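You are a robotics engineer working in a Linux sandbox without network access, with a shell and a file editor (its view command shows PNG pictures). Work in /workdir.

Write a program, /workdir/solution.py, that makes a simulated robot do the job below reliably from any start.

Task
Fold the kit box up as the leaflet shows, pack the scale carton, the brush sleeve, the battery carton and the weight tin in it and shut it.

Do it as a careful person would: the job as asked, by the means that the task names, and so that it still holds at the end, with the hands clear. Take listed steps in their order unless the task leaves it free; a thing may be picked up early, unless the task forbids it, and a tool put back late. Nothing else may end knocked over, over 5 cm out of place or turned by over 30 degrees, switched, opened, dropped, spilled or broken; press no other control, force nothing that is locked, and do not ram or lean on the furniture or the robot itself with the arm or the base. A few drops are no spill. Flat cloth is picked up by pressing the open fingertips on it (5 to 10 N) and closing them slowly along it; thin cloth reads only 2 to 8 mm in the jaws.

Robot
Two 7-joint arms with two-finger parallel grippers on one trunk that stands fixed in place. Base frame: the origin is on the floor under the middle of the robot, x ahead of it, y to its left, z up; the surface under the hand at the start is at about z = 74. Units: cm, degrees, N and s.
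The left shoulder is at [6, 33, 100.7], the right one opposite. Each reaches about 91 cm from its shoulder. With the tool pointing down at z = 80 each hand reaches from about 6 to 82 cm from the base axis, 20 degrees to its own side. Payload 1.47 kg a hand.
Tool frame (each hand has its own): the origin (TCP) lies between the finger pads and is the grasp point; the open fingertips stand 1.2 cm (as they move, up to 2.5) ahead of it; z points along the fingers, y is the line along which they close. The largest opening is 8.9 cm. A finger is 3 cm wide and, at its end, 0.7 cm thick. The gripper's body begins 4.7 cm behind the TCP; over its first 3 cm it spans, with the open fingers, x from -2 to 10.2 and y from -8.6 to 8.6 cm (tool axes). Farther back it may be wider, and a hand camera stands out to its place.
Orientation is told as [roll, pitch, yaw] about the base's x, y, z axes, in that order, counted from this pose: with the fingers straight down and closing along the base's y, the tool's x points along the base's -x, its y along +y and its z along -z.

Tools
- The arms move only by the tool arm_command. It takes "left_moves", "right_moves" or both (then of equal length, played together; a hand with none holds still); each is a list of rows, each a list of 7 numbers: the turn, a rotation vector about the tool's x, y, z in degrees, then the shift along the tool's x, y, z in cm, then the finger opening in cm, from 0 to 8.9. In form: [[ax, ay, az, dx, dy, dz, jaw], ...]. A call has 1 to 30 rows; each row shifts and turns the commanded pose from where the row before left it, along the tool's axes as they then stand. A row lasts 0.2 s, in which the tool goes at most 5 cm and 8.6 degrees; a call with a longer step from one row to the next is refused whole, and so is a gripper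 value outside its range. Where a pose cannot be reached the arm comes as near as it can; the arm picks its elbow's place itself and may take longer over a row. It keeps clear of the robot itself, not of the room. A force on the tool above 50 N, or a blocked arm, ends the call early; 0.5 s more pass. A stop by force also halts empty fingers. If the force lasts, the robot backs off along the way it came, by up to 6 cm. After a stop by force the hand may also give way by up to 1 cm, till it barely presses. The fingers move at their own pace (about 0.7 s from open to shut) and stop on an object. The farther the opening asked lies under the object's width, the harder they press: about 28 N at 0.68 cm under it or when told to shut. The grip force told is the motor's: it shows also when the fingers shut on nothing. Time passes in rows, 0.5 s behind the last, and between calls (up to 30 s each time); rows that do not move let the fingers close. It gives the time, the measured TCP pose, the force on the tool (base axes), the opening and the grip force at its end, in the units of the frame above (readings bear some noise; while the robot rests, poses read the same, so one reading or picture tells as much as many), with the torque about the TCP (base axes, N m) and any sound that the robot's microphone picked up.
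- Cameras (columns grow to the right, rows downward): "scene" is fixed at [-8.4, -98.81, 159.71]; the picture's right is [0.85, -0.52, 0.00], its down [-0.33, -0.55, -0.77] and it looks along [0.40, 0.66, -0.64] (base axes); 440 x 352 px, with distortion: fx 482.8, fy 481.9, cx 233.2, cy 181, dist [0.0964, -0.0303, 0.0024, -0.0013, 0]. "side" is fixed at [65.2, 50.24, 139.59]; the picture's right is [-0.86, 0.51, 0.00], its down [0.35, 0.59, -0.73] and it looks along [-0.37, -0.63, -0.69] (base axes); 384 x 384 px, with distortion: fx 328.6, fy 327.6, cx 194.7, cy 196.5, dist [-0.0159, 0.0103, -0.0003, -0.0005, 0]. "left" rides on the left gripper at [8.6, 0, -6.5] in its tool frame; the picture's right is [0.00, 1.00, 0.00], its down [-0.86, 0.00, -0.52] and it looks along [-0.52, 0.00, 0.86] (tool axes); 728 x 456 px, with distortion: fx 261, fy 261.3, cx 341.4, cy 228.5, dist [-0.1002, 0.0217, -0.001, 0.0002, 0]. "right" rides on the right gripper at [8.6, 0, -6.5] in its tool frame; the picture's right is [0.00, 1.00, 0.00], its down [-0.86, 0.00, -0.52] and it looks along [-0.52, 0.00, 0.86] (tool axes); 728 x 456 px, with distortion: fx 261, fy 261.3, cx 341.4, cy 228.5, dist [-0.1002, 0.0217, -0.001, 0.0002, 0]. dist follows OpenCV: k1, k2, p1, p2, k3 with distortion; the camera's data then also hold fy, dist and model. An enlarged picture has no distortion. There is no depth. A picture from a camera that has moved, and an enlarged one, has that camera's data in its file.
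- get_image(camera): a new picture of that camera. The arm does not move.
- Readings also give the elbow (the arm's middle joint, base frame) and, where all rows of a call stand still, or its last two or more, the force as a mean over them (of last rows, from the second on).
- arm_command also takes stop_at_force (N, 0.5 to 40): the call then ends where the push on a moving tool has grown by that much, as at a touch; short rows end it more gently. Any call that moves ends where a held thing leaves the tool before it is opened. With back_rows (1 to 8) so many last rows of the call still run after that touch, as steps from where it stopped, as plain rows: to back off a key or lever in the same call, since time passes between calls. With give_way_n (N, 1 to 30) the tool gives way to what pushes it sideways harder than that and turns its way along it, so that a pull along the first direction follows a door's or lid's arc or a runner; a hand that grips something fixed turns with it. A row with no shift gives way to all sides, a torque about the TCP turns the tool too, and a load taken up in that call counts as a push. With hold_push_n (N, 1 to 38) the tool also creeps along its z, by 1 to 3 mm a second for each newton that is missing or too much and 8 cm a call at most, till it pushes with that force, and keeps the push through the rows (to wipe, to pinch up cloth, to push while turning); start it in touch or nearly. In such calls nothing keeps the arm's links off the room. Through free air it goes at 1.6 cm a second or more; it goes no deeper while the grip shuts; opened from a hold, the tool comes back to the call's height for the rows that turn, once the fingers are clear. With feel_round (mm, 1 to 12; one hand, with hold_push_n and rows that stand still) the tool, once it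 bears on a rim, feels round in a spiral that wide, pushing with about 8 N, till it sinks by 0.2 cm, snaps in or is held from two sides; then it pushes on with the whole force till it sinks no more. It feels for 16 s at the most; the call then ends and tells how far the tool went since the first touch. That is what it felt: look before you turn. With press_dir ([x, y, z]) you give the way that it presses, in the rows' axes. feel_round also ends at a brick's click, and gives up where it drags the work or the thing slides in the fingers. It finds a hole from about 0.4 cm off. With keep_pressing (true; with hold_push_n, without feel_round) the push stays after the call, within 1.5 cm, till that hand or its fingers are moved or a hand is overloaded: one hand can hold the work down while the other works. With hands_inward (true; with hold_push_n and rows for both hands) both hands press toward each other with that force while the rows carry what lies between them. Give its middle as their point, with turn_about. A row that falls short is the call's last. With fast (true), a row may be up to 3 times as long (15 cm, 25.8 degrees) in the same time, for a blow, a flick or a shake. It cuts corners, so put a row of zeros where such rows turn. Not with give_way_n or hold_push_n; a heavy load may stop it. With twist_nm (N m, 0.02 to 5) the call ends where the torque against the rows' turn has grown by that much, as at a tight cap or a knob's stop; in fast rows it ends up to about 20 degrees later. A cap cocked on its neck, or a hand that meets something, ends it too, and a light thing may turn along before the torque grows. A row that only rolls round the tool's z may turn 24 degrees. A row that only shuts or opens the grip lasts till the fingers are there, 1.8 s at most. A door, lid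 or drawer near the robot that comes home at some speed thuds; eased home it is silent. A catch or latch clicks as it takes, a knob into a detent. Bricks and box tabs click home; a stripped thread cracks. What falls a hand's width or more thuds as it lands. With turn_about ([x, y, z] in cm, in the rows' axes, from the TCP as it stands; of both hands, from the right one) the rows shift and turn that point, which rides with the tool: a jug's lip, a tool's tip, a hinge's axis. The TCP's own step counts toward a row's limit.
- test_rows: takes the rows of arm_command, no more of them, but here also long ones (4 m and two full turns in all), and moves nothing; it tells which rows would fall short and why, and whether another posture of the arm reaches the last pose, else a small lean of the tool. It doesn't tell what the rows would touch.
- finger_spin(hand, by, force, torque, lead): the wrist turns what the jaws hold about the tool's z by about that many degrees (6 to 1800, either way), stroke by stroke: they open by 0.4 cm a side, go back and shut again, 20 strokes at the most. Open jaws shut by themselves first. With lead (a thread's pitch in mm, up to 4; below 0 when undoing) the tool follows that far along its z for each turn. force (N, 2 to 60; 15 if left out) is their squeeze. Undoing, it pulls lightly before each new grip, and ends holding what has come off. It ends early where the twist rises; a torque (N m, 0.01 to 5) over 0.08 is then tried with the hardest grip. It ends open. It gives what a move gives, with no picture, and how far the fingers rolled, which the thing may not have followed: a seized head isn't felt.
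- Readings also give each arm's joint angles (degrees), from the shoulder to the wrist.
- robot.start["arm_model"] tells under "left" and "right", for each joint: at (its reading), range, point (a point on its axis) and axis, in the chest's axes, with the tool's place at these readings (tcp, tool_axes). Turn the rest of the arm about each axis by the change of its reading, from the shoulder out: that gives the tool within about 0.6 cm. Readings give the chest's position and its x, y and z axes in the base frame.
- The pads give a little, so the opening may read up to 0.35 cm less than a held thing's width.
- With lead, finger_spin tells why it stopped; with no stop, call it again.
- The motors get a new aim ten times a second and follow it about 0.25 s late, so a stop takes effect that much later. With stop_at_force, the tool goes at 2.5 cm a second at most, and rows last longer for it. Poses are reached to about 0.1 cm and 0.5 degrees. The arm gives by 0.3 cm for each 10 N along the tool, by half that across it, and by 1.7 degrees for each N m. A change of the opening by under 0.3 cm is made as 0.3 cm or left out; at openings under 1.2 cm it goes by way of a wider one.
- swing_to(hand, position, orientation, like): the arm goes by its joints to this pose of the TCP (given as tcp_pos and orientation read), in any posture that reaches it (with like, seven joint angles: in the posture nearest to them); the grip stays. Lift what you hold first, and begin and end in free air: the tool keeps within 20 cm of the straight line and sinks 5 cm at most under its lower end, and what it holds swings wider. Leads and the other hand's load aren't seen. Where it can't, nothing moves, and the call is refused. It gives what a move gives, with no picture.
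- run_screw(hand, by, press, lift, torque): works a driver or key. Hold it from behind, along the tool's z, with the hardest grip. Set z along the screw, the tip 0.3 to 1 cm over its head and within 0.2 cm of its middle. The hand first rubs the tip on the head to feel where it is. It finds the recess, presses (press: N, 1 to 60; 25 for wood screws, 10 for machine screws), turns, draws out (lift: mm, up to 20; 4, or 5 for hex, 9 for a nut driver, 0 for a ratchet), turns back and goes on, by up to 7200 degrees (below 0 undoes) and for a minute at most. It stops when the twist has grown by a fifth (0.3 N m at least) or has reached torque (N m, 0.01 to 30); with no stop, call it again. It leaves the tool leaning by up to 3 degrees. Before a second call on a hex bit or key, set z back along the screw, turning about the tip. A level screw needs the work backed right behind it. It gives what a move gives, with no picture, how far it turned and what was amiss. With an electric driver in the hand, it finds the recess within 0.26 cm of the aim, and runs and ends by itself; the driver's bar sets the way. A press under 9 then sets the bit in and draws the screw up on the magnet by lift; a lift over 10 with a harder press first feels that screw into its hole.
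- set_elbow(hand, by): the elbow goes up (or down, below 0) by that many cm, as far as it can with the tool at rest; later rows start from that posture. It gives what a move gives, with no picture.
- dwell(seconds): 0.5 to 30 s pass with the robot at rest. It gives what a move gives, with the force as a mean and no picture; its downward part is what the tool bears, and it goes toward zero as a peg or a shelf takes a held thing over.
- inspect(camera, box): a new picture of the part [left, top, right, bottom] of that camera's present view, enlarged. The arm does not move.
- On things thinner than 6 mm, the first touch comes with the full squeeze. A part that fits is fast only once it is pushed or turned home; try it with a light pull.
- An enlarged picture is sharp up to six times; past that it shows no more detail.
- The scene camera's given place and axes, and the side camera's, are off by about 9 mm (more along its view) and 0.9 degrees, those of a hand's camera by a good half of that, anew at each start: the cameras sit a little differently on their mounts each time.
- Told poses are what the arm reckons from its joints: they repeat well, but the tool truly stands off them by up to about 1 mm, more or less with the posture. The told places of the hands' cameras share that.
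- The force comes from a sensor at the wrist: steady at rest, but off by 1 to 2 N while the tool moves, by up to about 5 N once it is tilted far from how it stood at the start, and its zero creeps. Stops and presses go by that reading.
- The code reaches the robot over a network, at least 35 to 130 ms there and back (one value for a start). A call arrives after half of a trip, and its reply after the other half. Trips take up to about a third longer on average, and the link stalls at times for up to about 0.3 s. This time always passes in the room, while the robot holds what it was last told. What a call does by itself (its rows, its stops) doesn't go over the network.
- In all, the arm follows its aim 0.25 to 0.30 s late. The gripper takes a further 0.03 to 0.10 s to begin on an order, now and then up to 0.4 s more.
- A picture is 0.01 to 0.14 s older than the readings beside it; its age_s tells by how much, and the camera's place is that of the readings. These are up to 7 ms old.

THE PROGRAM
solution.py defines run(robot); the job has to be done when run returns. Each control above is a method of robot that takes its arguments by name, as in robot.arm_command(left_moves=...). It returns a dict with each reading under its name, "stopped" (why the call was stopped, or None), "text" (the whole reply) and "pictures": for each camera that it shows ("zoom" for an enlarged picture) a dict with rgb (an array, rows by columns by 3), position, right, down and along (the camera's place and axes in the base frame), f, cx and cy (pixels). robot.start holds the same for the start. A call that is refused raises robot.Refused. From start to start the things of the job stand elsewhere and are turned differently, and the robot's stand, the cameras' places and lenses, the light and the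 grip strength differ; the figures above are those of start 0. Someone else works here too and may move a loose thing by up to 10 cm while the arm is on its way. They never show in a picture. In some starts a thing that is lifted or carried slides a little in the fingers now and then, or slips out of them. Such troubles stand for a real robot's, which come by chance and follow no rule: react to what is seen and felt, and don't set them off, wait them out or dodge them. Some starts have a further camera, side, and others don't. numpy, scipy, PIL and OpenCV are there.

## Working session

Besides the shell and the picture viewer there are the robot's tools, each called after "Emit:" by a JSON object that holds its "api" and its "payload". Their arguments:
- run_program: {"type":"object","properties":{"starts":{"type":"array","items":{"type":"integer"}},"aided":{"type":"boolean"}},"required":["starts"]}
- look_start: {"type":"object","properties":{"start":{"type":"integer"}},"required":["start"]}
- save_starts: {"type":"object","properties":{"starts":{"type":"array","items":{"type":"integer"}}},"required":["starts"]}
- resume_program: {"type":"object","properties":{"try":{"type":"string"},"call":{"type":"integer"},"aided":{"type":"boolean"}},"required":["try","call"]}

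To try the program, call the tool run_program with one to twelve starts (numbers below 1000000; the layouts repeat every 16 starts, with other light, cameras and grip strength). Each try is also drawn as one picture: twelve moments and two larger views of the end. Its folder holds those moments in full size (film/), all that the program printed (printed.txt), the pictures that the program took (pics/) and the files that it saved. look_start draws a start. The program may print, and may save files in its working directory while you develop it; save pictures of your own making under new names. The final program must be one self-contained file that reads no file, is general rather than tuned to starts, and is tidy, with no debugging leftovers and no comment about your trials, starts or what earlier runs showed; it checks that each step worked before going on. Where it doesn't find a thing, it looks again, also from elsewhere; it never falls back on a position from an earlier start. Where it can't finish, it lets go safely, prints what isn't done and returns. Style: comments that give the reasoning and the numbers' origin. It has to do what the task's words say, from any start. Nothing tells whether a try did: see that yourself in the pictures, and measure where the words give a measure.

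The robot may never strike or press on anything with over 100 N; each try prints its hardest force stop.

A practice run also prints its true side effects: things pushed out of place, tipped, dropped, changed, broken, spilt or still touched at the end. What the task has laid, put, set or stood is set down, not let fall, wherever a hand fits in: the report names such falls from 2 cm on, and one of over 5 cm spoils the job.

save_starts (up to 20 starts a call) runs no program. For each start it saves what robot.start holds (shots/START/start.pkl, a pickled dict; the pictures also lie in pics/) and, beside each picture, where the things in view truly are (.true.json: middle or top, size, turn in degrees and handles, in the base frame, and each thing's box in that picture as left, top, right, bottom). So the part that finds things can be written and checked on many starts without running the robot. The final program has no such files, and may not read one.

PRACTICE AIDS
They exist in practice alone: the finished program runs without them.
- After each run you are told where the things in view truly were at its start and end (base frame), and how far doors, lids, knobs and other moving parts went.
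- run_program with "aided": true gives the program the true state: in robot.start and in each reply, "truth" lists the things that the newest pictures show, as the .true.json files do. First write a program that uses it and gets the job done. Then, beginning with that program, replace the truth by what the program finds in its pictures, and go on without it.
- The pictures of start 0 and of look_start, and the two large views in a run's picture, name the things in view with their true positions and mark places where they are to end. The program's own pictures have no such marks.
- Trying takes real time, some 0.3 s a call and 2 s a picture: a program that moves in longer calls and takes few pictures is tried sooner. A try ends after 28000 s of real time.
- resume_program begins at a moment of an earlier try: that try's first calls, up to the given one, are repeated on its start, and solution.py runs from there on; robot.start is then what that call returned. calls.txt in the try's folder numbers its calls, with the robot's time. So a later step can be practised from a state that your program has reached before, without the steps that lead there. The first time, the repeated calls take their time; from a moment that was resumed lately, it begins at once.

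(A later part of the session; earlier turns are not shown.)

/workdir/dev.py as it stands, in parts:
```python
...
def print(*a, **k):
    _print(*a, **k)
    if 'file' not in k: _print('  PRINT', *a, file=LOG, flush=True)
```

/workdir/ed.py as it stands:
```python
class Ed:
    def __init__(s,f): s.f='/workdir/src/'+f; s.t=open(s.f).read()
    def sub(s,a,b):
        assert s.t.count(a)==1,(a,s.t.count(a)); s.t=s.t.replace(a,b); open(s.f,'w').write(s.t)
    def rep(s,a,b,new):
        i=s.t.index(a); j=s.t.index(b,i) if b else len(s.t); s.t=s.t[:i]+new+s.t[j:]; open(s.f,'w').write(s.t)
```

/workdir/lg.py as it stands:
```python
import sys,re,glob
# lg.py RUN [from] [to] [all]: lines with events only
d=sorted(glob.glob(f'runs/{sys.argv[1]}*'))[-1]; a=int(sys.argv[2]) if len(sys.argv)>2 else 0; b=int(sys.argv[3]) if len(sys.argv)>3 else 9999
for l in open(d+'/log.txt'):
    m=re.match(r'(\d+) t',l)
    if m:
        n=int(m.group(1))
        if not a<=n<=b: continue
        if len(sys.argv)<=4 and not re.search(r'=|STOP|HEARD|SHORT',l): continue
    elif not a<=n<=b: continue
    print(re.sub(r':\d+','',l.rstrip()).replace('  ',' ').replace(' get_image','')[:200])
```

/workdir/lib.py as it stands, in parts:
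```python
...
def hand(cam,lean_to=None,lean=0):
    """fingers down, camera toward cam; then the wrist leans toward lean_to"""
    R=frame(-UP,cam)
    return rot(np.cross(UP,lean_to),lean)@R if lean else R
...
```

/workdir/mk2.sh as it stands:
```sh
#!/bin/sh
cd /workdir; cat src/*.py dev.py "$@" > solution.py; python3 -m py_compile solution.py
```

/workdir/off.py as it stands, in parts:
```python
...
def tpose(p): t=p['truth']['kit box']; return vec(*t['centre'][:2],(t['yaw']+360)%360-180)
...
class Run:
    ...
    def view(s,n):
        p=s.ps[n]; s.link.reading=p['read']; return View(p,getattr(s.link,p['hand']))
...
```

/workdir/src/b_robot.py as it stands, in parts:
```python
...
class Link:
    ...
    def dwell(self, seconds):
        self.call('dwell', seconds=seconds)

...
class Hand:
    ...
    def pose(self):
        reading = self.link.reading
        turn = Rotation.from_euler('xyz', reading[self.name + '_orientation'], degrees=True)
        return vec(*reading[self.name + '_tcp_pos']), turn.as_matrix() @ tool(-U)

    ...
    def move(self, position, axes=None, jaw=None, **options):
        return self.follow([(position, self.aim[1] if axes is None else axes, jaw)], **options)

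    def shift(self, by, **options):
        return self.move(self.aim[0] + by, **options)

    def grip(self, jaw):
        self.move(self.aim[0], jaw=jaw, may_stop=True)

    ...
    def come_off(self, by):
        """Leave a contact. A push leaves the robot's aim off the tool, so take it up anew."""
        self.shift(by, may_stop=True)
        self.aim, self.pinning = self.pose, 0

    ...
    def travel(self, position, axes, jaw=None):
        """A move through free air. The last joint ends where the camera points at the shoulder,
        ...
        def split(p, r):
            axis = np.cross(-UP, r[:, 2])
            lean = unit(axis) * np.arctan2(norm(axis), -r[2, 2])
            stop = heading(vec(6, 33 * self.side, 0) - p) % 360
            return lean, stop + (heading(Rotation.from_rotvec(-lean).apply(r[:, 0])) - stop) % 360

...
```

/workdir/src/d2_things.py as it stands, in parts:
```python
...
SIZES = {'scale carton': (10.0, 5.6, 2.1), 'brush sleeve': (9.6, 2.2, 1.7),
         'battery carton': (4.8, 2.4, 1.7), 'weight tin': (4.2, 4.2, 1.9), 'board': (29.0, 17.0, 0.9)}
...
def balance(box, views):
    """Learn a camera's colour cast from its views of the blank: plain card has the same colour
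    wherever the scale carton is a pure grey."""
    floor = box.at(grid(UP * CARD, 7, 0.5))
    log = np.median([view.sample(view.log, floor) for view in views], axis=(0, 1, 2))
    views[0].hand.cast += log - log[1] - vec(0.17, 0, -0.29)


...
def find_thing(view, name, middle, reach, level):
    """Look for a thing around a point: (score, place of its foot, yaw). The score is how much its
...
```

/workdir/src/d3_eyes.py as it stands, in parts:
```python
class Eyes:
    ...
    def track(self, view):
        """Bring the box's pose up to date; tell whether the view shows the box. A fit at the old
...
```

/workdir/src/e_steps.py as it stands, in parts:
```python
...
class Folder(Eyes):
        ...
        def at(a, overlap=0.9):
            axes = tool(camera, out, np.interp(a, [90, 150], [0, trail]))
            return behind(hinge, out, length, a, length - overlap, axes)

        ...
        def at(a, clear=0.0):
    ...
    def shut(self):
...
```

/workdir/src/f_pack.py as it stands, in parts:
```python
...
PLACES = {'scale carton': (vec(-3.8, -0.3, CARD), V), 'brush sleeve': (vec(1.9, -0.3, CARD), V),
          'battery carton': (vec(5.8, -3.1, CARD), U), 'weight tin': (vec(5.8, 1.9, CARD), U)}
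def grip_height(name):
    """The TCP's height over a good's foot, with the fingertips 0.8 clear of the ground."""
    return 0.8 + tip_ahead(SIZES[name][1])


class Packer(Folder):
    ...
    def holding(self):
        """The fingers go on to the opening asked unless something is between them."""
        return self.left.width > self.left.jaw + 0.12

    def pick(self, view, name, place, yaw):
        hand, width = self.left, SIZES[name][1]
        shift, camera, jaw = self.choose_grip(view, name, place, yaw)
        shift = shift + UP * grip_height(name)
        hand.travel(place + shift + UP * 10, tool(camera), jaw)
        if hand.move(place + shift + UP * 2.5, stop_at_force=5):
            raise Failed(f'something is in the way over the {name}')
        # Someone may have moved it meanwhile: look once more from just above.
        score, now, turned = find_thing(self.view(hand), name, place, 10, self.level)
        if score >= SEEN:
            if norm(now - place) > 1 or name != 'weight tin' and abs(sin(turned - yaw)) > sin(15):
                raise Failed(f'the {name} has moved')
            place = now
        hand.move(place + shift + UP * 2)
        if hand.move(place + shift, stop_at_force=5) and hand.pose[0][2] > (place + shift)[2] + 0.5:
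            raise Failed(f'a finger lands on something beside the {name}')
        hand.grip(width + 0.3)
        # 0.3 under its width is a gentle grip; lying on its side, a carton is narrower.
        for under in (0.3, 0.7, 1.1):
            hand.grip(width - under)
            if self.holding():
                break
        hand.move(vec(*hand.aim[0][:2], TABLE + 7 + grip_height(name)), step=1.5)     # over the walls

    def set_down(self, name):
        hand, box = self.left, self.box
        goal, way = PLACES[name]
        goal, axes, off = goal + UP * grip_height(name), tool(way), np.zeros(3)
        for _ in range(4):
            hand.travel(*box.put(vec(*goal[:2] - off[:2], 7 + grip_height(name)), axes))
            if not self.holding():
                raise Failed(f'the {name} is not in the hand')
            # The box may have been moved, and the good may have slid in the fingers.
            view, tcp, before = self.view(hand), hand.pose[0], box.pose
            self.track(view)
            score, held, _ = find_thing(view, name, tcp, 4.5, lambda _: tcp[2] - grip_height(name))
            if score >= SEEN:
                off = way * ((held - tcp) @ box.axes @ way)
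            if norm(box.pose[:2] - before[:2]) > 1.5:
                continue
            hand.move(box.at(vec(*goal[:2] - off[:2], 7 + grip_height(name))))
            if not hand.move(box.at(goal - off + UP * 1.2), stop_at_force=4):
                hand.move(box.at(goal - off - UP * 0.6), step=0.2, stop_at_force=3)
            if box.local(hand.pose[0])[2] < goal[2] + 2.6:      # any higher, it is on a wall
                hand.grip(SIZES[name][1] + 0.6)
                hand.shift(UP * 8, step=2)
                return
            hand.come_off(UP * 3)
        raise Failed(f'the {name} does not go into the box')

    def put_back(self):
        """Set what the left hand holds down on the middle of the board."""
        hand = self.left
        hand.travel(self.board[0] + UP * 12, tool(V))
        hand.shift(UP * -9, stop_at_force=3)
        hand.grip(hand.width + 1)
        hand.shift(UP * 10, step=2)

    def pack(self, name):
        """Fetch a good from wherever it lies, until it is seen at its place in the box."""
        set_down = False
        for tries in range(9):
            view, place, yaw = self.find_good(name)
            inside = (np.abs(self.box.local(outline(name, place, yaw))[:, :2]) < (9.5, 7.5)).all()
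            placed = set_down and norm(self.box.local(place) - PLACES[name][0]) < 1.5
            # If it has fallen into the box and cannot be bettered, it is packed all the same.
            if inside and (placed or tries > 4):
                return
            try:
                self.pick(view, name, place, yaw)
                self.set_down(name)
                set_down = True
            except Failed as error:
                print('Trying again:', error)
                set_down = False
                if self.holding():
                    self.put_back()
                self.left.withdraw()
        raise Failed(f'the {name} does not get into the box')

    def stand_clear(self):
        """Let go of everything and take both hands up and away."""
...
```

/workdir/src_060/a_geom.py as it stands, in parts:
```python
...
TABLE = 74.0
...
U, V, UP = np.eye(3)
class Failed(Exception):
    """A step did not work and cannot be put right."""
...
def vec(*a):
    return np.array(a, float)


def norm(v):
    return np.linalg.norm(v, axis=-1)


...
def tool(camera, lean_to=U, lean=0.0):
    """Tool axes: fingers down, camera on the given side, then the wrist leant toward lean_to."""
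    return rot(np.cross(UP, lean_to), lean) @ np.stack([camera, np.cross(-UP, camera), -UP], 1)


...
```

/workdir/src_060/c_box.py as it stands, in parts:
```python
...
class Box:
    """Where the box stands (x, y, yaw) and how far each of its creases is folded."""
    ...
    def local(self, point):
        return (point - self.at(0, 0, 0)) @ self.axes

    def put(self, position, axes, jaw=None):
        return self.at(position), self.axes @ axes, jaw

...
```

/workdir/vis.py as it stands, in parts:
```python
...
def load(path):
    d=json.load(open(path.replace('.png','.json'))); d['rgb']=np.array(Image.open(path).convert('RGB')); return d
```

Emit:
{"api": "resume_program", "payload": {"try": "064_start21", "call": 271, "aided": true}}

```text
start 21: the program ran to its end; ended at 602 s after 16 calls; force stops 0; side effects: none; picture: runs/065_start21/film.png
truly, at the start (base frame, cm): kit box middle [39.7, -18.9, 74.1], turned 173.0 degrees; scale carton middle [56.1, 9.9, 75.9], turned -100.0 degrees; kit box inside top [39.7, -19.0, 74.3], turned 173.0 degrees; brush sleeve middle [48.3, 11.3, 75.7], turned -100.0 degrees; battery carton middle [42.5, 13.4, 75.7], turned -100.0 degrees; weight tin middle [35.8, 12.5, 75.8], turned -100.0 degrees; goods board middle [46.3, 11.7, 74.4], turned -100.0 degrees; kit box back wall middle [38.4, -29.1, 74.1], turned to -0.0 degrees (shut 90.0, open 0.0); kit box left side middle [51.9, -20.4, 74.1], turned to 0.0 degrees (shut 90.0, open 0.0); kit box left back ear middle [50.7, -30.5, 74.1], turned to 0.0 degrees (shut 90.0, open 0.0); kit box inner wall middle [41.7, -2.7, 74.1], turned to -0.0 degrees (shut 90.0, open 0.0); kit box front wall middle [40.9, -8.6, 74.1], turned to -0.0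 degrees (shut 90.0, open 0.0); kit box lid middle [37.3, -38.8, 74.1], turned to 0.0 degrees (shut 90.0, open 0.0); kit box left front ear middle [53.1, -10.2, 74.1], turned to -0.0 degrees (shut 90.0, open 0.0); kit box left lid wing middle [48.4, -40.5, 74.1], turned to 0.0 degrees (shut 90.0, open 0.0); kit box right side middle [27.5, -17.4, 74.1], turned to -0.0 degrees (shut 90.0, open 0.0)
truly, at the end (base frame, cm): kit box middle [44.1, -10.2, 74.2], turned 177.0 degrees; scale carton middle [56.1, 9.9, 75.9], turned -100.0 degrees; kit box inside top [44.1, -10.3, 74.3], turned 177.0 degrees; brush sleeve middle [48.3, 11.3, 75.7], turned -100.0 degrees; battery carton middle [42.5, 13.4, 75.7], turned -100.0 degrees; weight tin middle [35.8, 12.5, 75.8], turned -100.0 degrees; kit box wall top middle [44.4, -2.8, 79.4], turned to 91.2 degrees (shut 90.0, open 0.0); kit box inner wall middle [44.4, -3.2, 76.8], turned to 88.0 degrees (shut 90.0, open 0.0); kit box front wall middle [44.4, -2.5, 76.8], turned to 89.5 degrees (shut 90.0, open 0.0); kit box left side middle [53.7, -10.6, 76.8], turned to 89.6 degrees (shut 90.0, open 0.0); kit box left back ear middle [50.4, -18.0, 76.8], turned to 85.3 degrees (shut 90.0, open 0.0); kit box left front ear middle [51.1, -3.2, 76.8], turned to 89.6 degrees (shut 90.0, open 0.0); kit box right side middle [34.4, -9.7, 76.8], turned to 89.6 degrees (shut 90.0, open 0.0); kit box right back ear middle [37.0, -17.4, 76.8], turned to 85.5 degrees (shut 90.0, open 0.0); kit box right front ear middle [37.7, -2.5, 76.8], turned to 89.6 degrees (shut 90.0, open 0.0); kit box back wall middle [43.6, -20.5, 74.2], turned to -0.0 degrees (shut 90.0, open 0.0)
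truly, parts that move: kit box back wall turns from 90 (shut) to 0 (open) degrees: -0 at the start, -0.7 to -0 on the way, -0 at the end; kit box left side turns from 90 (shut) to 0 (open) degrees: 0 at the start, 0 to 141.5 on the way, 89.6 at the end; kit box left back ear turns from 90 (shut) to 0 (open) degrees: 0 at the start, -14.2 to 144.3 on the way, 85.3 at the end; kit box inner wall turns from 90 (shut) to 0 (open) degrees: -0 at the start, -2.4 to 125.2 on the way, 88 at the end; kit box front wall turns from 90 (shut) to 0 (open) degrees: -0 at the start, -0 to 90.6 on the way, 89.5 at the end; kit box lid turns from 90 (shut) to 0 (open) degrees: 0 at the start, 0 to 0 on the way, -0 at the end; kit box left front ear turns from 90 (shut) to 0 (open) degrees: -0 at the start, -14.2 to 138.6 on the way, 89.6 at the end; kit box left lid wing turns from 90 (shut) to 0 (open) degrees: 0 at the start, 0 to 0 on the way, 0 at the end
```

```bash
cd /workdir; cut -c1-130 runs/065_start21/log.txt | sed 's/:[0-9]* / /; s/  */ /g' | tail -12; for r in runs/06[0-4]*; do [ -f $r/log.txt ] && echo $r $(grep -o "\(scale\|brush\|battery\|weight\)=[^ ]*" $r/log.txt | python3 -c "
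import sys
P={}
for l in sys.stdin:
    k,v=l.strip().split('='); v=[float(x) for x in v.split(',')]
    if k in P and 75.6<v[2]<76 and 75.6<P[k][2]<76 and abs(v[0]-P[k][0])+abs(v[1]-P[k][1])>0.6: print(k,P[k][:2],v[:2],end=' ')
    if v[4]>8: print(k,'tilt',v[4],end=' ')
    P[k]=v"); done; grep -n "brush" runs/064_start7/log.txt | cut -c1-160 | head -12; ls runs | tail -22 | tr '\n' ' '
```

```text
6 t583 hold L(0.0 6.9 17.2) F(0 1 -0) w0.0
7 t587 hold L(-0.0 6.8 8.8) F(0 0 -0) w0.0
8 t589 hold L(0.2 6.4 7.9) F(-12 8 38) w0.0 fw=91 wt=91 iw=89 box=44.5,-10.5,-3
9 t591 hold L(0.2 6.5 7.9) F(-1 2 37) w0.0 fw=90 wt=92
10 t595 flatten_wall_top dwell L(0.2 6.5 7.9) F(-2 3 39) w0.0 iw=88 nside=90 fside=90
11 t596 let_go L(-0.2 6.9 8.0) F(2 -1 6) w0.0 wt=91 box=44.1,-10.2,-3/1
12 t597 let_go L(-0.6 7.1 9.5) F(-0 0 -1) w0.0 box=44.1,-10.2,-3
13 t598 let_go L(-0.4 7.1 20.6) F(0 1 -0) w0.0
14 t602 look L(0.1 -0.1 22.0) F(-0 0 -1) w0.0
15 t602 look L(0.1 0.0 22.0) F(-0 0 -0) w0.0
16 t602 view get_image
 see 16 0.21 err -0.0,-0.0,0.5
runs/060_start19
runs/060_start23
runs/061_start17
runs/062_start18
runs/062_start20
runs/062_start21
runs/064_start21
runs/064_start26
runs/064_start7
1:1 t1 survey:697  R(40.0 -17.0 106.0) F(-0 0 1) w8.88 box=46.5,-15.5,1 scale=54.6,13.2,75.9,-90,0 brush=46.6,13.2,75.7,-90,0 battery=40.6,14.1,75.7,-90,0 weigh
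539:  thing brush sleeve -0.15 err -4.3,-21.0 17
544:  thing brush sleeve 0.82 err -0.1,-0.0 0
549:  thing brush sleeve 0.66 err -0.1,-0.1 0
553:482 t976 pick:1320  L(1.3 20.2 4.2) F(-0 0 -0) w2.16 brush=46.7,13.2,75.8,-89,0
554:483 t978 pick:1323  L(1.3 20.2 10.3) F(-1 0 -0) w2.16 brush=46.6,13.2,81.8,-89,0
555:484 t981 set_down:1330  L(2.0 -0.2 10.3) F(-0 0 -1) w2.16 brush=47.9,-7.3,81.8,-88,0
556:485 t982 set_down:1330  L(1.8 -0.3 10.3) F(-0 0 -0) w2.16 brush=47.7,-7.3,81.9,-89,1
559:  thing brush sleeve 0.60 err -0.0,-0.1 0
560:487 t984 set_down:1341  L(1.9 -0.3 10.4) F(-1 0 -0) w2.16 brush=47.8,-7.1,81.9,-89,1
561:488 t987 set_down:1342  L(1.9 -0.2 4.8) F(-1 -0 -1) w2.16 brush=47.8,-7,76.4,-89,1
562:489 t989 set_down:1343  L(1.9 -0.2 3.6) F(-1 0 0) w2.16 brush=47.8,-7,75.2,-89,0 STOP row 9 (left hand): touch
056_start7 057_start7 058_start16 058_start19 058_start22 058_start23 058_start24 058_start25 058_start27 058_start30 059_start19 059_start22 060_start19 060_start23 061_start17 062_start18 062_start20 062_start21 064_start21 064_start26 064_start7 065_start21 
```

```bash
cd /workdir; for r in runs/06[0-4]*; do echo $r $(head -75 $r/log.txt | grep -o "^[0-9]* t[0-9]* [a-z_]*\|box=[^ ]*\|JUMP" | grep -B1 "box=\|JUMP" | grep -v "^--" | awk '{printf "%s ", ($3==""?$1:$1 $3)}' | cut -c1-230); done; grep -n -i "brush" runs/053_start7/printed.txt | cut -c1-200 | head -12
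```

```text
runs/060_start19 1survey box=45.6,-14.4,-29 40slide_blank box=45.7,-14.4,-29 41slide_blank box=51,-14.7,-11 42slide_blank box=50.9,-14.6,-11 47view JUMP 54slide_blank box=51,-14.6,-11 55slide_blank box=52.3,-14.7,-5 56slide_blank box=52.2,-14.6,-5
runs/060_start23 1survey box=46.5,-15.5,1 40slide_blank box=46.6,-15.6,1 41slide_blank box=45.9,-16.7,0 42slide_blank box=45.6,-16.9,0 56hold box=45.8,-17.1,0 66stroke box=46.1,-17,1
runs/061_start17 1survey box=48.1,-22.7,-4 40slide_blank box=48.2,-22.7,-4 41slide_blank box=45.1,-18.5,0 42slide_blank box=44.8,-18.3,0 56hold box=44.9,-18.3,0 66stroke box=45.2,-18.3,1
runs/062_start18 1survey box=47.2,-19.6,3 40slide_blank box=47.3,-19.6,3 41slide_blank box=47.3,-15.2,1 42slide_blank box=47.2,-14.9,1 56hold box=47.3,-15.1,1 66stroke box=47.7,-15,2
runs/062_start20 1survey box=46.3,-10.5,-4 40slide_blank box=46.4,-10.5,-4 41slide_blank box=45.4,-11.7,-1 42slide_blank box=45.2,-11.8,-1 56hold box=45.3,-11.9,-1 66stroke box=45.6,-11.9,0
runs/062_start21 1survey box=39.7,-18.9,-7 41slide_blank box=44.1,-20.3,-2 42slide_blank box=44.1,-20.2,-2 56hold box=44.2,-20.4,-2 66stroke box=44.5,-20.4,-1
runs/064_start21 1survey box=39.7,-18.9,-7 41slide_blank box=44,-20.3,-2 42slide_blank box=44,-20.2,-2 56hold box=44.2,-20.4,-2
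runs/064_start26 1survey box=43.1,-18.7,-26 40slide_blank box=43.2,-18.7,-26 41slide_blank box=42.4,-15.7,-8 42slide_blank box=42.2,-15.5,-7 54slide_blank box=42.2,-15.6,-7 55slide_blank box=42.2,-15.3,-3 56slide_blank box=42,-15.2,-3
runs/064_start7 1survey box=46.5,-15.5,1 40slide_blank box=46.6,-15.6,1 41slide_blank box=45.7,-17,0 42slide_blank box=45.4,-17.1,0 56hold box=45.4,-17.2,0 68stroke box=45.5,-17.2,0
35:grip brush sleeve t715 [ 0.4 20.9  4.2] F [-0. -0. -0.] w1.85 g0 
```

```bash
cd /workdir; python3 - <<'E'
from ed import Ed
e=Ed('f_pack.py')
e.sub("""        if hand.move(place + shift, stop_at_force=5) and hand.pose[0][2] > (place + shift)[2] + 0.5:
            raise Failed(f'a finger lands on something beside the {name}')
""","""        if hand.move(place + shift, stop_at_force=5):
            hand.come_off(UP * 0.3)     # it may lie on top of something
""")
e.sub("hand.move(box.at(goal - off - UP * 0.6), step=0.2","hand.move(box.at(goal - off - UP), step=0.2")
E
cat > mkres.py <<'E'
# mkres.py RUN CALL : prints a state(job) function for resuming at that picture call
from off import *
r=Run(sys.argv[1]); n=int(sys.argv[2]); p=r.ps[max(k for k in r.ps if k<=n)]
ns=[k for k,q in r.ps.items() if q['tag'].startswith('view_from') and q['hand']=='left']
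balance(Box(tpose(r.ps[ns[0]])),[r.view(k) for k in ns])
m={q['hand']:q['mount'].round(3).tolist() for q in r.ps.values()}; t=r.ps[max(r.ps)]['truth']['goods board']
print(f'''

def resumed(robot):
    job = Packer(robot); job.box = Box({p['state'][0].round(2).tolist()}); job.box.angles.update({ {k:float(v) for k,v in p['state'][1].items()} })
    job.left.mount, job.right.mount = vec(*{m['left']}), vec(*{m['right']}); job.left.cast += vec(*{r.link.left.cast.astype(float).round(3).tolist()})
    job.board = [vec({t['centre'][0]}, {t['centre'][1]}, TABLE), {t['yaw']+90}]
    return job
''')
E
grep -n "find_good\|thing \|look:" runs/064_start26/log.txt | sed -n '/scale/,$p' | head -14 | cut -c1-100; grep "thing board" runs/064_start26/log.txt | head -1; python3 - <<'E'
import pickle,glob
p=pickle.load(open(sorted(glob.glob('/workdir/runs/064_start26/p*.pkl'))[-1],'rb')); print(p['truth']['goods board'])
E
```

```text
520:  thing scale carton -0.44 err -13.2,-8.1 4
521:460 t904 find_good:770  L(2.1 20.8 21.9) F(0 0 -0) w8.88
522:461 t905 find_good:770  L(2.2 20.8 22.0) F(-0 -0 0) w8.88
524:  thing board 0.76 err -0.1,0.0 1
525:  thing scale carton 0.61 err 0.1,0.0 0
530:  thing scale carton 0.65 err -0.0,0.0 1
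540:  thing scale carton 0.74 err 0.1,0.1 1
546:480 t931 look:755  L(-0.0 -3.0 21.9) F(0 -0 1) w6.24
547:481 t932 look:755  L(0.0 -3.1 22.1) F(0 -0 0) w6.24
550:  thing scale carton 0.51 err -0.0,0.0 -0
551:483 t934 look:755  L(0.1 -3.0 22.1) F(-0 -1 0) w6.24
552:484 t935 look:755  L(0.0 -3.0 22.0) F(0 -0 -0) w6.24
555:  thing brush sleeve -0.16 err -8.1,-22.3 31
556:486 t939 find_good:770  L(2.0 21.0 22.0) F(0 -0 0) w8.88
  thing board 0.74 err -0.1,-0.0 1
{'name': 'goods board', 'centre': [44.7, 17.0, 74.4], 'size': [17.0, 29.0, 0.9], 'yaw': -106.0, 'tilt': 0, 'foot_top_z': [74.0, 74.9]}
```

```bash
cd /workdir; python3 mkres.py 064_start26 482 > exp/r2.py; cat >> exp/r2.py <<'E'

DROPS = {'brush sleeve': [4.0], 'battery carton': [7.3], 'weight tin': [9.8, 5.5]}
_set_down = Packer.set_down
def set_down(self, name):
    if DROPS[name] and self.holding():
        v = DROPS[name].pop(0); hand = self.left; p = self.box.local(hand.aim[0]); g = PLACES[name][0].copy(); g[2] = p[2]
        t = (p[1] - v) / (p[1] - g[1]); jaw = hand.jaw
        hand.travel(*self.box.put(p + (g - p) * t, tool(PLACES[name][1])))
        print('INJECT drop', name, v); hand.grip(jaw + 1.2); self.link.dwell(1); hand.grip(jaw)
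    _set_down(self, name)
Packer.set_down = set_down
SHIFT = {'battery carton': [vec(-2, 5, 0)]}
_pick = Packer.pick
def pick(self, view, name, place, yaw):
    if SHIFT.get(name): place = place + SHIFT[name].pop(); print('INJECT shift')
    _pick(self, view, name, place, yaw)
Packer.pick = pick

def run(robot):
    job = resumed(robot)
    for name in list(PLACES)[1:]: job.pack(name)
    job.shut(); job.stand_clear()
E
./mk2.sh exp/r2.py
```

```text
(no output)
```

Emit:
{"api": "resume_program", "payload": {"try": "064_start26", "call": 482, "aided": true}}

```text
start 26: the program ran to its end; ended at 1306 s after 252 calls; force stops 0; side effects: brush sleeve was let fall 3 cm into its place; picture: runs/066_start26/film.png
truly, at the start (base frame, cm): kit box middle [43.1, -18.7, 74.1], turned 154.0 degrees; scale carton middle [54.4, 14.3, 75.9], turned -106.0 degrees; kit box inside top [43.1, -18.8, 74.3], turned 154.0 degrees; brush sleeve middle [46.7, 16.5, 75.7], turned -106.0 degrees; battery carton middle [41.2, 19.1, 75.7], turned -106.0 degrees; weight tin middle [34.4, 18.9, 75.8], turned -106.0 degrees; goods board middle [44.7, 17.0, 74.4], turned -106.0 degrees; kit box front wall middle [47.7, -9.4, 74.1], turned to -0.0 degrees (shut 90.0, open 0.0); kit box right side middle [32.1, -13.2, 74.1], turned to 0.0 degrees (shut 90.0, open 0.0); kit box back wall middle [38.5, -27.9, 74.1], turned to -0.0 degrees (shut 90.0, open 0.0); kit box wall top middle [49.1, -6.7, 74.1], turned to -0.0 degrees (shut 90.0, open 0.0); kit box left side middle [54.2, -24.1, 74.1], turned to 0.0 degrees (shut 90.0, open 0.0); kit box right front ear middle [36.7, -4.0, 74.1], turned to -0.0 degrees (shut 90.0, open 0.0); kit box inner wall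 middle [50.4, -4.1, 74.1], turned to -0.0 degrees (shut 90.0, open 0.0); kit box left front ear middle [58.7, -15.0, 74.1], turned to -0.0 degrees (shut 90.0, open 0.0); kit box right back ear middle [27.6, -22.4, 74.1], turned to 0.0 degrees (shut 90.0, open 0.0)
truly, at the end (base frame, cm): kit box middle [41.9, -5.0, 74.1], turned 176.0 degrees; scale carton middle [38.1, -5.1, 75.3], turned -93.0 degrees; kit box inside top [41.9, -5.2, 74.3], turned 176.0 degrees; brush sleeve middle [43.4, -4.3, 75.1], turned -89.0 degrees; battery carton middle [48.0, -8.4, 75.1], turned 177.0 degrees; weight tin middle [47.7, -3.6, 75.2], turned -115.0 degrees; kit box back wall middle [41.3, -12.7, 76.8], turned to 87.6 degrees (shut 90.0, open 0.0); kit box right back ear middle [34.6, -11.9, 76.8], turned to 89.5 degrees (shut 90.0, open 0.0); goods board middle [44.7, 17.0, 74.4], turned -106.0 degrees; kit box left back ear middle [48.1, -12.8, 76.8], turned to 89.5 degrees (shut 90.0, open 0.0); kit box lid middle [41.8, -5.7, 79.4], turned to 92.8 degrees (shut 90.0, open 0.0); kit box right lid wing middle [32.7, -4.8, 77.4], turned to 90.8 degrees (shut 90.0, open 0.0); kit box wall top middle [42.4, 2.3, 79.5], turned to 80.4 degrees (shut 90.0, open 0.0); kit box right side middle [32.2, -4.3, 76.8], turned to 89.5 degrees (shut 90.0, open 0.0); kit box left lid wing middle [51.1, -6.0, 77.4], turned to 88.9 degrees (shut 90.0, open 0.0); kit box right front ear middle [35.6, 2.8, 76.8], turned to 89.6 degrees (shut 90.0, open 0.0)
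truly, parts that move: kit box front wall turns from 90 (shut) to 0 (open) degrees: -0 at the start, -0 to 90.6 on the way, 89.5 at the end; kit box right side turns from 90 (shut) to 0 (open) degrees: 0 at the start, 0 to 146 on the way, 89.5 at the end; kit box back wall turns from 90 (shut) to 0 (open) degrees: -0 at the start, -1.4 to 89.6 on the way, 87.6 at the end; kit box wall top turns from 90 (shut) to 0 (open) degrees: -0 at the start, -0 to 80.8 on the way, 80.4 at the end; kit box left side turns from 90 (shut) to 0 (open) degrees: 0 at the start, 0 to 141.1 on the way, 89.4 at the end; kit box right front ear turns from 90 (shut) to 0 (open) degrees: -0 at the start, -27.4 to 141.9 on the way, 89.6 at the end; kit box inner wall turns from 90 (shut) to 0 (open) degrees: -0 at the start, -3.1 to 121.3 on the way, 98.8 at the end; kit box left front ear turns from 90 (shut) to 0 (open) degrees: -0 at the start, -13.4 to 138.1 on the way, 89.6 at the end
INJECT drop brush sleeve 4.0
Trying again: the brush sleeve is not in the hand
INJECT shift
Trying again: the battery carton is not in the hand
INJECT drop battery carton 7.3
Trying again: the battery carton is not in the hand
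INJECT drop weight tin 9.8
Trying again: the weight tin is not in the hand
INJECT drop weight tin 5.5
Trying again: the weight tin is not in the hand
```

```bash
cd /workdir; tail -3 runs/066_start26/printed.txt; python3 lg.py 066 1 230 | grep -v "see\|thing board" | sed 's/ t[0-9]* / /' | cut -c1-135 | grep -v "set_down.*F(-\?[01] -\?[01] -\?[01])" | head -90
```

```text
Trying again: the weight tin is not in the hand
INJECT drop weight tin 5.5
Trying again: the weight tin is not in the hand
1 look L(0.0 -2.9 22.0) F(0 -0 0) w6.24 wt=80 iw=99 bw=35 lid=5 flap=71 nwing=91 nbe=87 fside=89 fwing=89 fbe=86 box=41.9,-4.8,-2 scale
 thing brush sleeve -0.25 err -7.9,-22.1 28
4 find_good L(1.9 21.0 21.9) F(-0 -1 0) w8.88 fw=90 nfe=90 ffe=90
 thing brush sleeve 0.65 err -0.0,-0.0 1
 thing brush sleeve 0.62 err -0.1,-0.0 1
14 pick L(4.0 21.6 4.1) F(0 -0 0) w2.16 brush=46.8,16.5,75.8,-106,0
15 pick L(4.0 21.5 10.2) F(-0 -0 -0) w2.16 brush=46.7,16.4,81.9,-106,0
 PRINT INJECT drop brush sleeve 4.0
 PRINT Trying again: the brush sleeve is not in the hand
 thing brush sleeve 0.70 err 0.3,0.3 -4
 thing brush sleeve 0.21 err -3.3,-3.4 39
34 pick L(2.5 3.8 3.6) F(0 -0 0) w2.51 brush=44.4,-1.5,77.9,-93,38
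35 pick L(2.5 3.8 3.6) F(-0 -0 0) w2.16 brush=44.5,-1.6,77.9,-96,38
36 pick L(2.6 3.7 10.4) F(-0 -0 -0) w2.16 brush=44.6,-1.6,84.7,-96,38
 thing brush sleeve 0.29 err 0.3,-5.2 -20
 thing brush sleeve 0.56 err 0.3,0.3 -5
 thing brush sleeve 0.23 err -3.5,-6.7 43
53 pick L(2.2 5.1 3.6) F(-0 -0 0) w3.4 brush=44,-0.5,78.3,-92,45
54 pick L(2.2 5.1 3.6) F(-0 -0 0) w2.48 brush=44.2,-0.5,78.3,-91,44
55 pick L(2.2 5.1 3.6) F(-0 -0 0) w2.16 brush=44.2,-0.5,78.3,-96,44
56 pick L(2.1 5.1 10.3) F(0 -0 0) w2.16 brush=44.1,-0.5,85,-96,44
 thing brush sleeve 0.06 err -1.5,-4.7 19
 thing brush sleeve 0.68 err -0.1,0.1 0
 thing battery carton 0.11 err -1.7,-26.7 16
 thing battery carton 0.69 err -0.2,-0.1 0
 PRINT INJECT shift
 thing battery carton 0.23 err 0.0,-0.1 -0
 PRINT Trying again: the battery carton is not in the hand
 thing battery carton 0.07 err -1.7,-26.7 16
 thing battery carton 0.70 err -0.2,-0.0 0
 thing battery carton 0.48 err -0.1,-0.0 1
102 pick L(-1.6 24.0 4.2) F(-0 -0 -0) w2.4 battery=41.1,19.1,75.8,-106,0
103 pick L(-1.6 24.0 10.4) F(-0 -0 -0) w2.4 battery=41.1,19,81.9,-106,0
 PRINT INJECT drop battery carton 7.3
107 set_down dwell battery=45.4,7.1,75.4,164,147
 PRINT Trying again: the battery carton is not in the hand
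 thing battery carton 0.08 err -5.9,-14.7 16
 thing battery carton 0.76 err -0.0,-0.1 2
 thing battery carton 0.89 err -0.6,0.2 1
125 pick L(2.6 12.3 3.4) F(-0 0 3) w2.92 battery=45.5,7.1,75.4,167,143
127 pick L(2.5 12.3 10.3) F(-0 -0 -0) w2.92 battery=45.4,7.1,82.4,167,143
 thing battery carton 0.89 err -0.7,0.1 1
 thing battery carton 0.67 err -0.0,-0.0 -1
 thing weight tin 0.09 err 4.5,-26.3 17
 thing weight tin 0.84 err -0.2,-0.1 15
 thing weight tin 0.57 err -0.1,-0.0 19
152 pick L(-8.1 23.5 4.1) F(0 -0 0) w4.21 weight=34.4,18.9,75.9,-106,0
153 pick L(-8.1 23.5 10.2) F(-0 -0 -1) w4.21 weight=34.4,18.9,81.9,-106,0
 PRINT INJECT drop weight tin 9.8
 PRINT Trying again: the weight tin is not in the hand
 thing weight tin 0.03 err -3.9,-16.6 -12
 thing weight tin 0.88 err -0.1,-0.7 -11
 thing weight tin 0.94 err 0.0,-0.9 -15
176 pick L(0.6 13.1 3.3) F(-1 -0 3) w4.21 weight=42.9,9,75.9,-166,180
177 pick L(0.5 13.1 10.2) F(0 -0 -1) w4.21 weight=42.9,9,82.8,-166,180
 PRINT INJECT drop weight tin 5.5
 PRINT Trying again: the weight tin is not in the hand
 thing weight tin 0.98 err -0.0,0.0 25
 thing weight tin 0.75 err -0.5,-0.0 23
197 pick L(4.6 2.5 3.6) F(0 -0 0) w4.21 weight=47,-2.6,75.3,-111,0
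198 pick L(4.5 2.5 10.2) F(-0 -1 -1) w4.21 weight=46.9,-2.6,81.9,-111,0
 thing weight tin 0.80 err -0.1,-0.1 25
 thing weight tin 0.97 err 0.1,-0.1 24
216 hold L(3.1 8.4 7.8) F(-9 3 21) w0.0 box=42,-4.9,-2 scale=38.2,-5.2,75.3,-91,0 brush=43.5,-4.2,75.1,-87,0 battery=48.2,-8.2,75.1,179
224 push_lid R(-3.4 -8.2 19.1) F(0 -1 0) w0.0 lid=11
226 swing_lid R(-3.5 -2.5 17.2) F(-0 -1 2) w0.0 lid=34
229 swing_lid L(3.1 13.0 8.4) F(0 -0 -0) w0.0 scale=38.2,-5.1,75.3,-91,0 brush=43.5,-4.1,75.1,-87,0 battery=48.2,-8.2,75.1,178,180 weig
230 swing_lid R(-3.4 0.9 11.9) F(0 -1 1) w0.0 lid=66 box=41.9,-4.8,-2 scale=38.2,-5.1,75.3,-92,0 brush=43.4,-4.1,75.1,-87,0 weight=47.7
```

```bash
cd /workdir; python3 - <<'E'
from ed import Ed
e=Ed('f_pack.py')
e.sub("""    def pick(self, view, name, place, yaw):
""","""    def pick(self, view, name, place, yaw):
        \"\"\"Lift a good; tell how far its middle lies from the TCP, toward the camera.\"\"\"
""")
e.sub("""step=1.5)     # over the walls
""","""step=1.5)     # over the walls
        return -shift @ camera
""")
e.rep("    def set_down(self, name):","    def put_back",'''    def set_down(self, name, off_middle):
        hand, box = self.left, self.box
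        goal, way = PLACES[name]

        def over_goal(height):
            return box.put(goal - way * off_middle + UP * (grip_height(name) + height), tool(way))

        for _ in range(4):
            hand.travel(*over_goal(6.7))
            if not self.holding():
                raise Failed(f'the {name} is not in the hand')
            # The box may have been moved, and the good may have slid in the fingers.
            view, tcp, before = self.view(hand), hand.pose[0], box.pose
            self.track(view)
            score, held, _ = find_thing(view, name, tcp, 4.5, lambda _: tcp[2] - grip_height(name))
            if score > 0.35:    # it scores less if it hangs aslant, and is then misplaced
                off_middle = (held - tcp) @ box.axes @ way
            if norm(box.pose[:2] - before[:2]) > 1.5:
                continue
            hand.move(*over_goal(6.7))
            if hand.move(*over_goal(1.2), stop_at_force=4):
                # One end touches early: a firmer push turns the good level in the fingers.
                hand.move(*over_goal(-0.3), step=0.3, stop_at_force=8)
            else:
                hand.move(*over_goal(-1), step=0.2, stop_at_force=3)
            if hand.pose[0][2] < over_goal(2.6)[0][2]:      # any higher, it is on a wall
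                hand.grip(SIZES[name][1] + 0.6)
                hand.shift(UP * 8, step=2)
                return
            hand.come_off(UP * 3)
        raise Failed(f'the {name} does not go into the box')

''')
e.sub("""                self.pick(view, name, place, yaw)
                self.set_down(name)
""","""                self.set_down(name, self.pick(view, name, place, yaw))
""")
E
python3 mkres.py 064_start26 482 > exp/r2.py; cat >> exp/r2.py <<'E'

DROPS = {'brush sleeve': [4.0], 'battery carton': [2.0], 'weight tin': []}
_set_down = Packer.set_down
def set_down(self, name, o):
    if DROPS[name] and self.holding():
        v = DROPS[name].pop(0); hand = self.left; p = self.box.local(hand.aim[0]); g = PLACES[name][0].copy(); g[2] = p[2]
        t = (p[1] - v) / (p[1] - g[1]); jaw = hand.jaw; q = p + (g - p) * t
        if name[:2] == 'ba': q[0] = -3
        hand.travel(*self.box.put(q, tool(PLACES[name][1])))
        print('INJECT drop', name, v); hand.grip(jaw + 1.2); self.link.dwell(1); hand.grip(jaw)
    _set_down(self, name, o)
Packer.set_down = set_down
N = [0, 0]
_follow = Hand.follow
def follow(self, path, **o):
    r = _follow(self, path, **o)
    if sys._getframe(1).f_code.co_name == 'swing':
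        N[0] += 1
        if N[0] == 2: print('INJECT block'); return 'block'
    return r
Hand.follow = follow
_lg = lid_gap
def lid_gap(b, w):
    g = _lg(b, w); N[1] += 1
    return 20 if N[1] == 2 else g

def run(robot):
    job = resumed(robot)
    for name in list(PLACES)[1:]: job.pack(name)
    job.shut(); job.stand_clear()
E
./mk2.sh exp/r2.py
```

```text
(no output)
```

Emit:
{"api": "resume_program", "payload": {"try": "064_start26", "call": 482, "aided": true}}

```text
start 26: the program ran to its end; ended at 1341 s after 245 calls; force stops 0; side effects: brush sleeve was let fall 2 cm into its place; picture: runs/067_start26/film.png
truly, at the start (base frame, cm): kit box middle [43.1, -18.7, 74.1], turned 154.0 degrees; scale carton middle [54.4, 14.3, 75.9], turned -106.0 degrees; kit box inside top [43.1, -18.8, 74.3], turned 154.0 degrees; brush sleeve middle [46.7, 16.5, 75.7], turned -106.0 degrees; battery carton middle [41.2, 19.1, 75.7], turned -106.0 degrees; weight tin middle [34.4, 18.9, 75.8], turned -106.0 degrees; goods board middle [44.7, 17.0, 74.4], turned -106.0 degrees; kit box front wall middle [47.7, -9.4, 74.1], turned to -0.0 degrees (shut 90.0, open 0.0); kit box right side middle [32.1, -13.2, 74.1], turned to 0.0 degrees (shut 90.0, open 0.0); kit box back wall middle [38.5, -27.9, 74.1], turned to -0.0 degrees (shut 90.0, open 0.0); kit box wall top middle [49.1, -6.7, 74.1], turned to -0.0 degrees (shut 90.0, open 0.0); kit box left side middle [54.2, -24.1, 74.1], turned to 0.0 degrees (shut 90.0, open 0.0); kit box right front ear middle [36.7, -4.0, 74.1], turned to -0.0 degrees (shut 90.0, open 0.0); kit box inner wall middle [50.4, -4.1, 74.1], turned to -0.0 degrees (shut 90.0, open 0.0); kit box left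 front ear middle [58.7, -15.0, 74.1], turned to -0.0 degrees (shut 90.0, open 0.0); kit box right back ear middle [27.6, -22.4, 74.1], turned to 0.0 degrees (shut 90.0, open 0.0)
truly, at the end (base frame, cm): kit box middle [42.0, -4.9, 74.1], turned 176.0 degrees; kit box inside top [42.0, -5.0, 74.3], turned 176.0 degrees; weight tin middle [48.0, -3.4, 75.2], turned 161.0 degrees; kit box back wall middle [41.5, -12.5, 76.8], turned to 89.7 degrees (shut 90.0, open 0.0); kit box right back ear middle [34.8, -11.8, 76.8], turned to 89.6 degrees (shut 90.0, open 0.0); goods board middle [44.7, 17.0, 74.4], turned -106.0 degrees; kit box left back ear middle [48.3, -12.6, 76.8], turned to 89.6 degrees (shut 90.0, open 0.0); kit box lid middle [42.0, -5.4, 79.2], turned to 92.4 degrees (shut 90.0, open 0.0); kit box wall top middle [42.5, 2.5, 79.5], turned to 80.4 degrees (shut 90.0, open 0.0); kit box right lid wing middle [32.8, -4.6, 77.2], turned to 90.8 degrees (shut 90.0, open 0.0); kit box right side middle [32.4, -4.2, 76.8], turned to 89.5 degrees (shut 90.0, open 0.0); kit box front wall middle [42.5, 2.8, 76.8], turned to 89.5 degrees (shut 90.0, open 0.0); kit box left lid wing middle [51.2, -5.7, 77.2], turned to 88.9 degrees (shut 90.0, open 0.0); kit box inner wall middle [42.5, 2.1, 77.0], turned to 98.7 degrees (shut 90.0, open 0.0); kit box left side middle [51.7, -5.5, 76.8], turned to 89.5 degrees (shut 90.0, open 0.0); kit box lid flap middle [42.4, 1.7, 76.7], turned to 87.8 degrees (shut 90.0, open 0.0)
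truly, parts that move: kit box front wall turns from 90 (shut) to 0 (open) degrees: -0 at the start, -0 to 90.5 on the way, 89.5 at the end; kit box right side turns from 90 (shut) to 0 (open) degrees: 0 at the start, 0 to 89.5 on the way, 89.5 at the end; kit box back wall turns from 90 (shut) to 0 (open) degrees: -0 at the start, -0 to 90.5 on the way, 89.7 at the end; kit box wall top turns from 90 (shut) to 0 (open) degrees: -0 at the start, -0 to 80.5 on the way, 80.4 at the end; kit box left side turns from 90 (shut) to 0 (open) degrees: 0 at the start, 0 to 89.5 on the way, 89.5 at the end; kit box right front ear turns from 90 (shut) to 0 (open) degrees: -0 at the start, -0 to 90.3 on the way, 89.6 at the end; kit box inner wall turns from 90 (shut) to 0 (open) degrees: -0 at the start, -0 to 98.7 on the way, 98.7 at the end; kit box left front ear turns from 90 (shut) to 0 (open) degrees: -0 at the start, -0 to 90.4 on the way, 89.6 at the end
INJECT drop brush sleeve 4.0
Trying again: the brush sleeve is not in the hand
INJECT drop battery carton 2.0
Trying again: the battery carton is not in the hand
Trying again: the battery carton has moved
Trying again: the battery carton has moved
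Trying again: the battery carton has moved
INJECT block
Trying again: the lid is blocked
```

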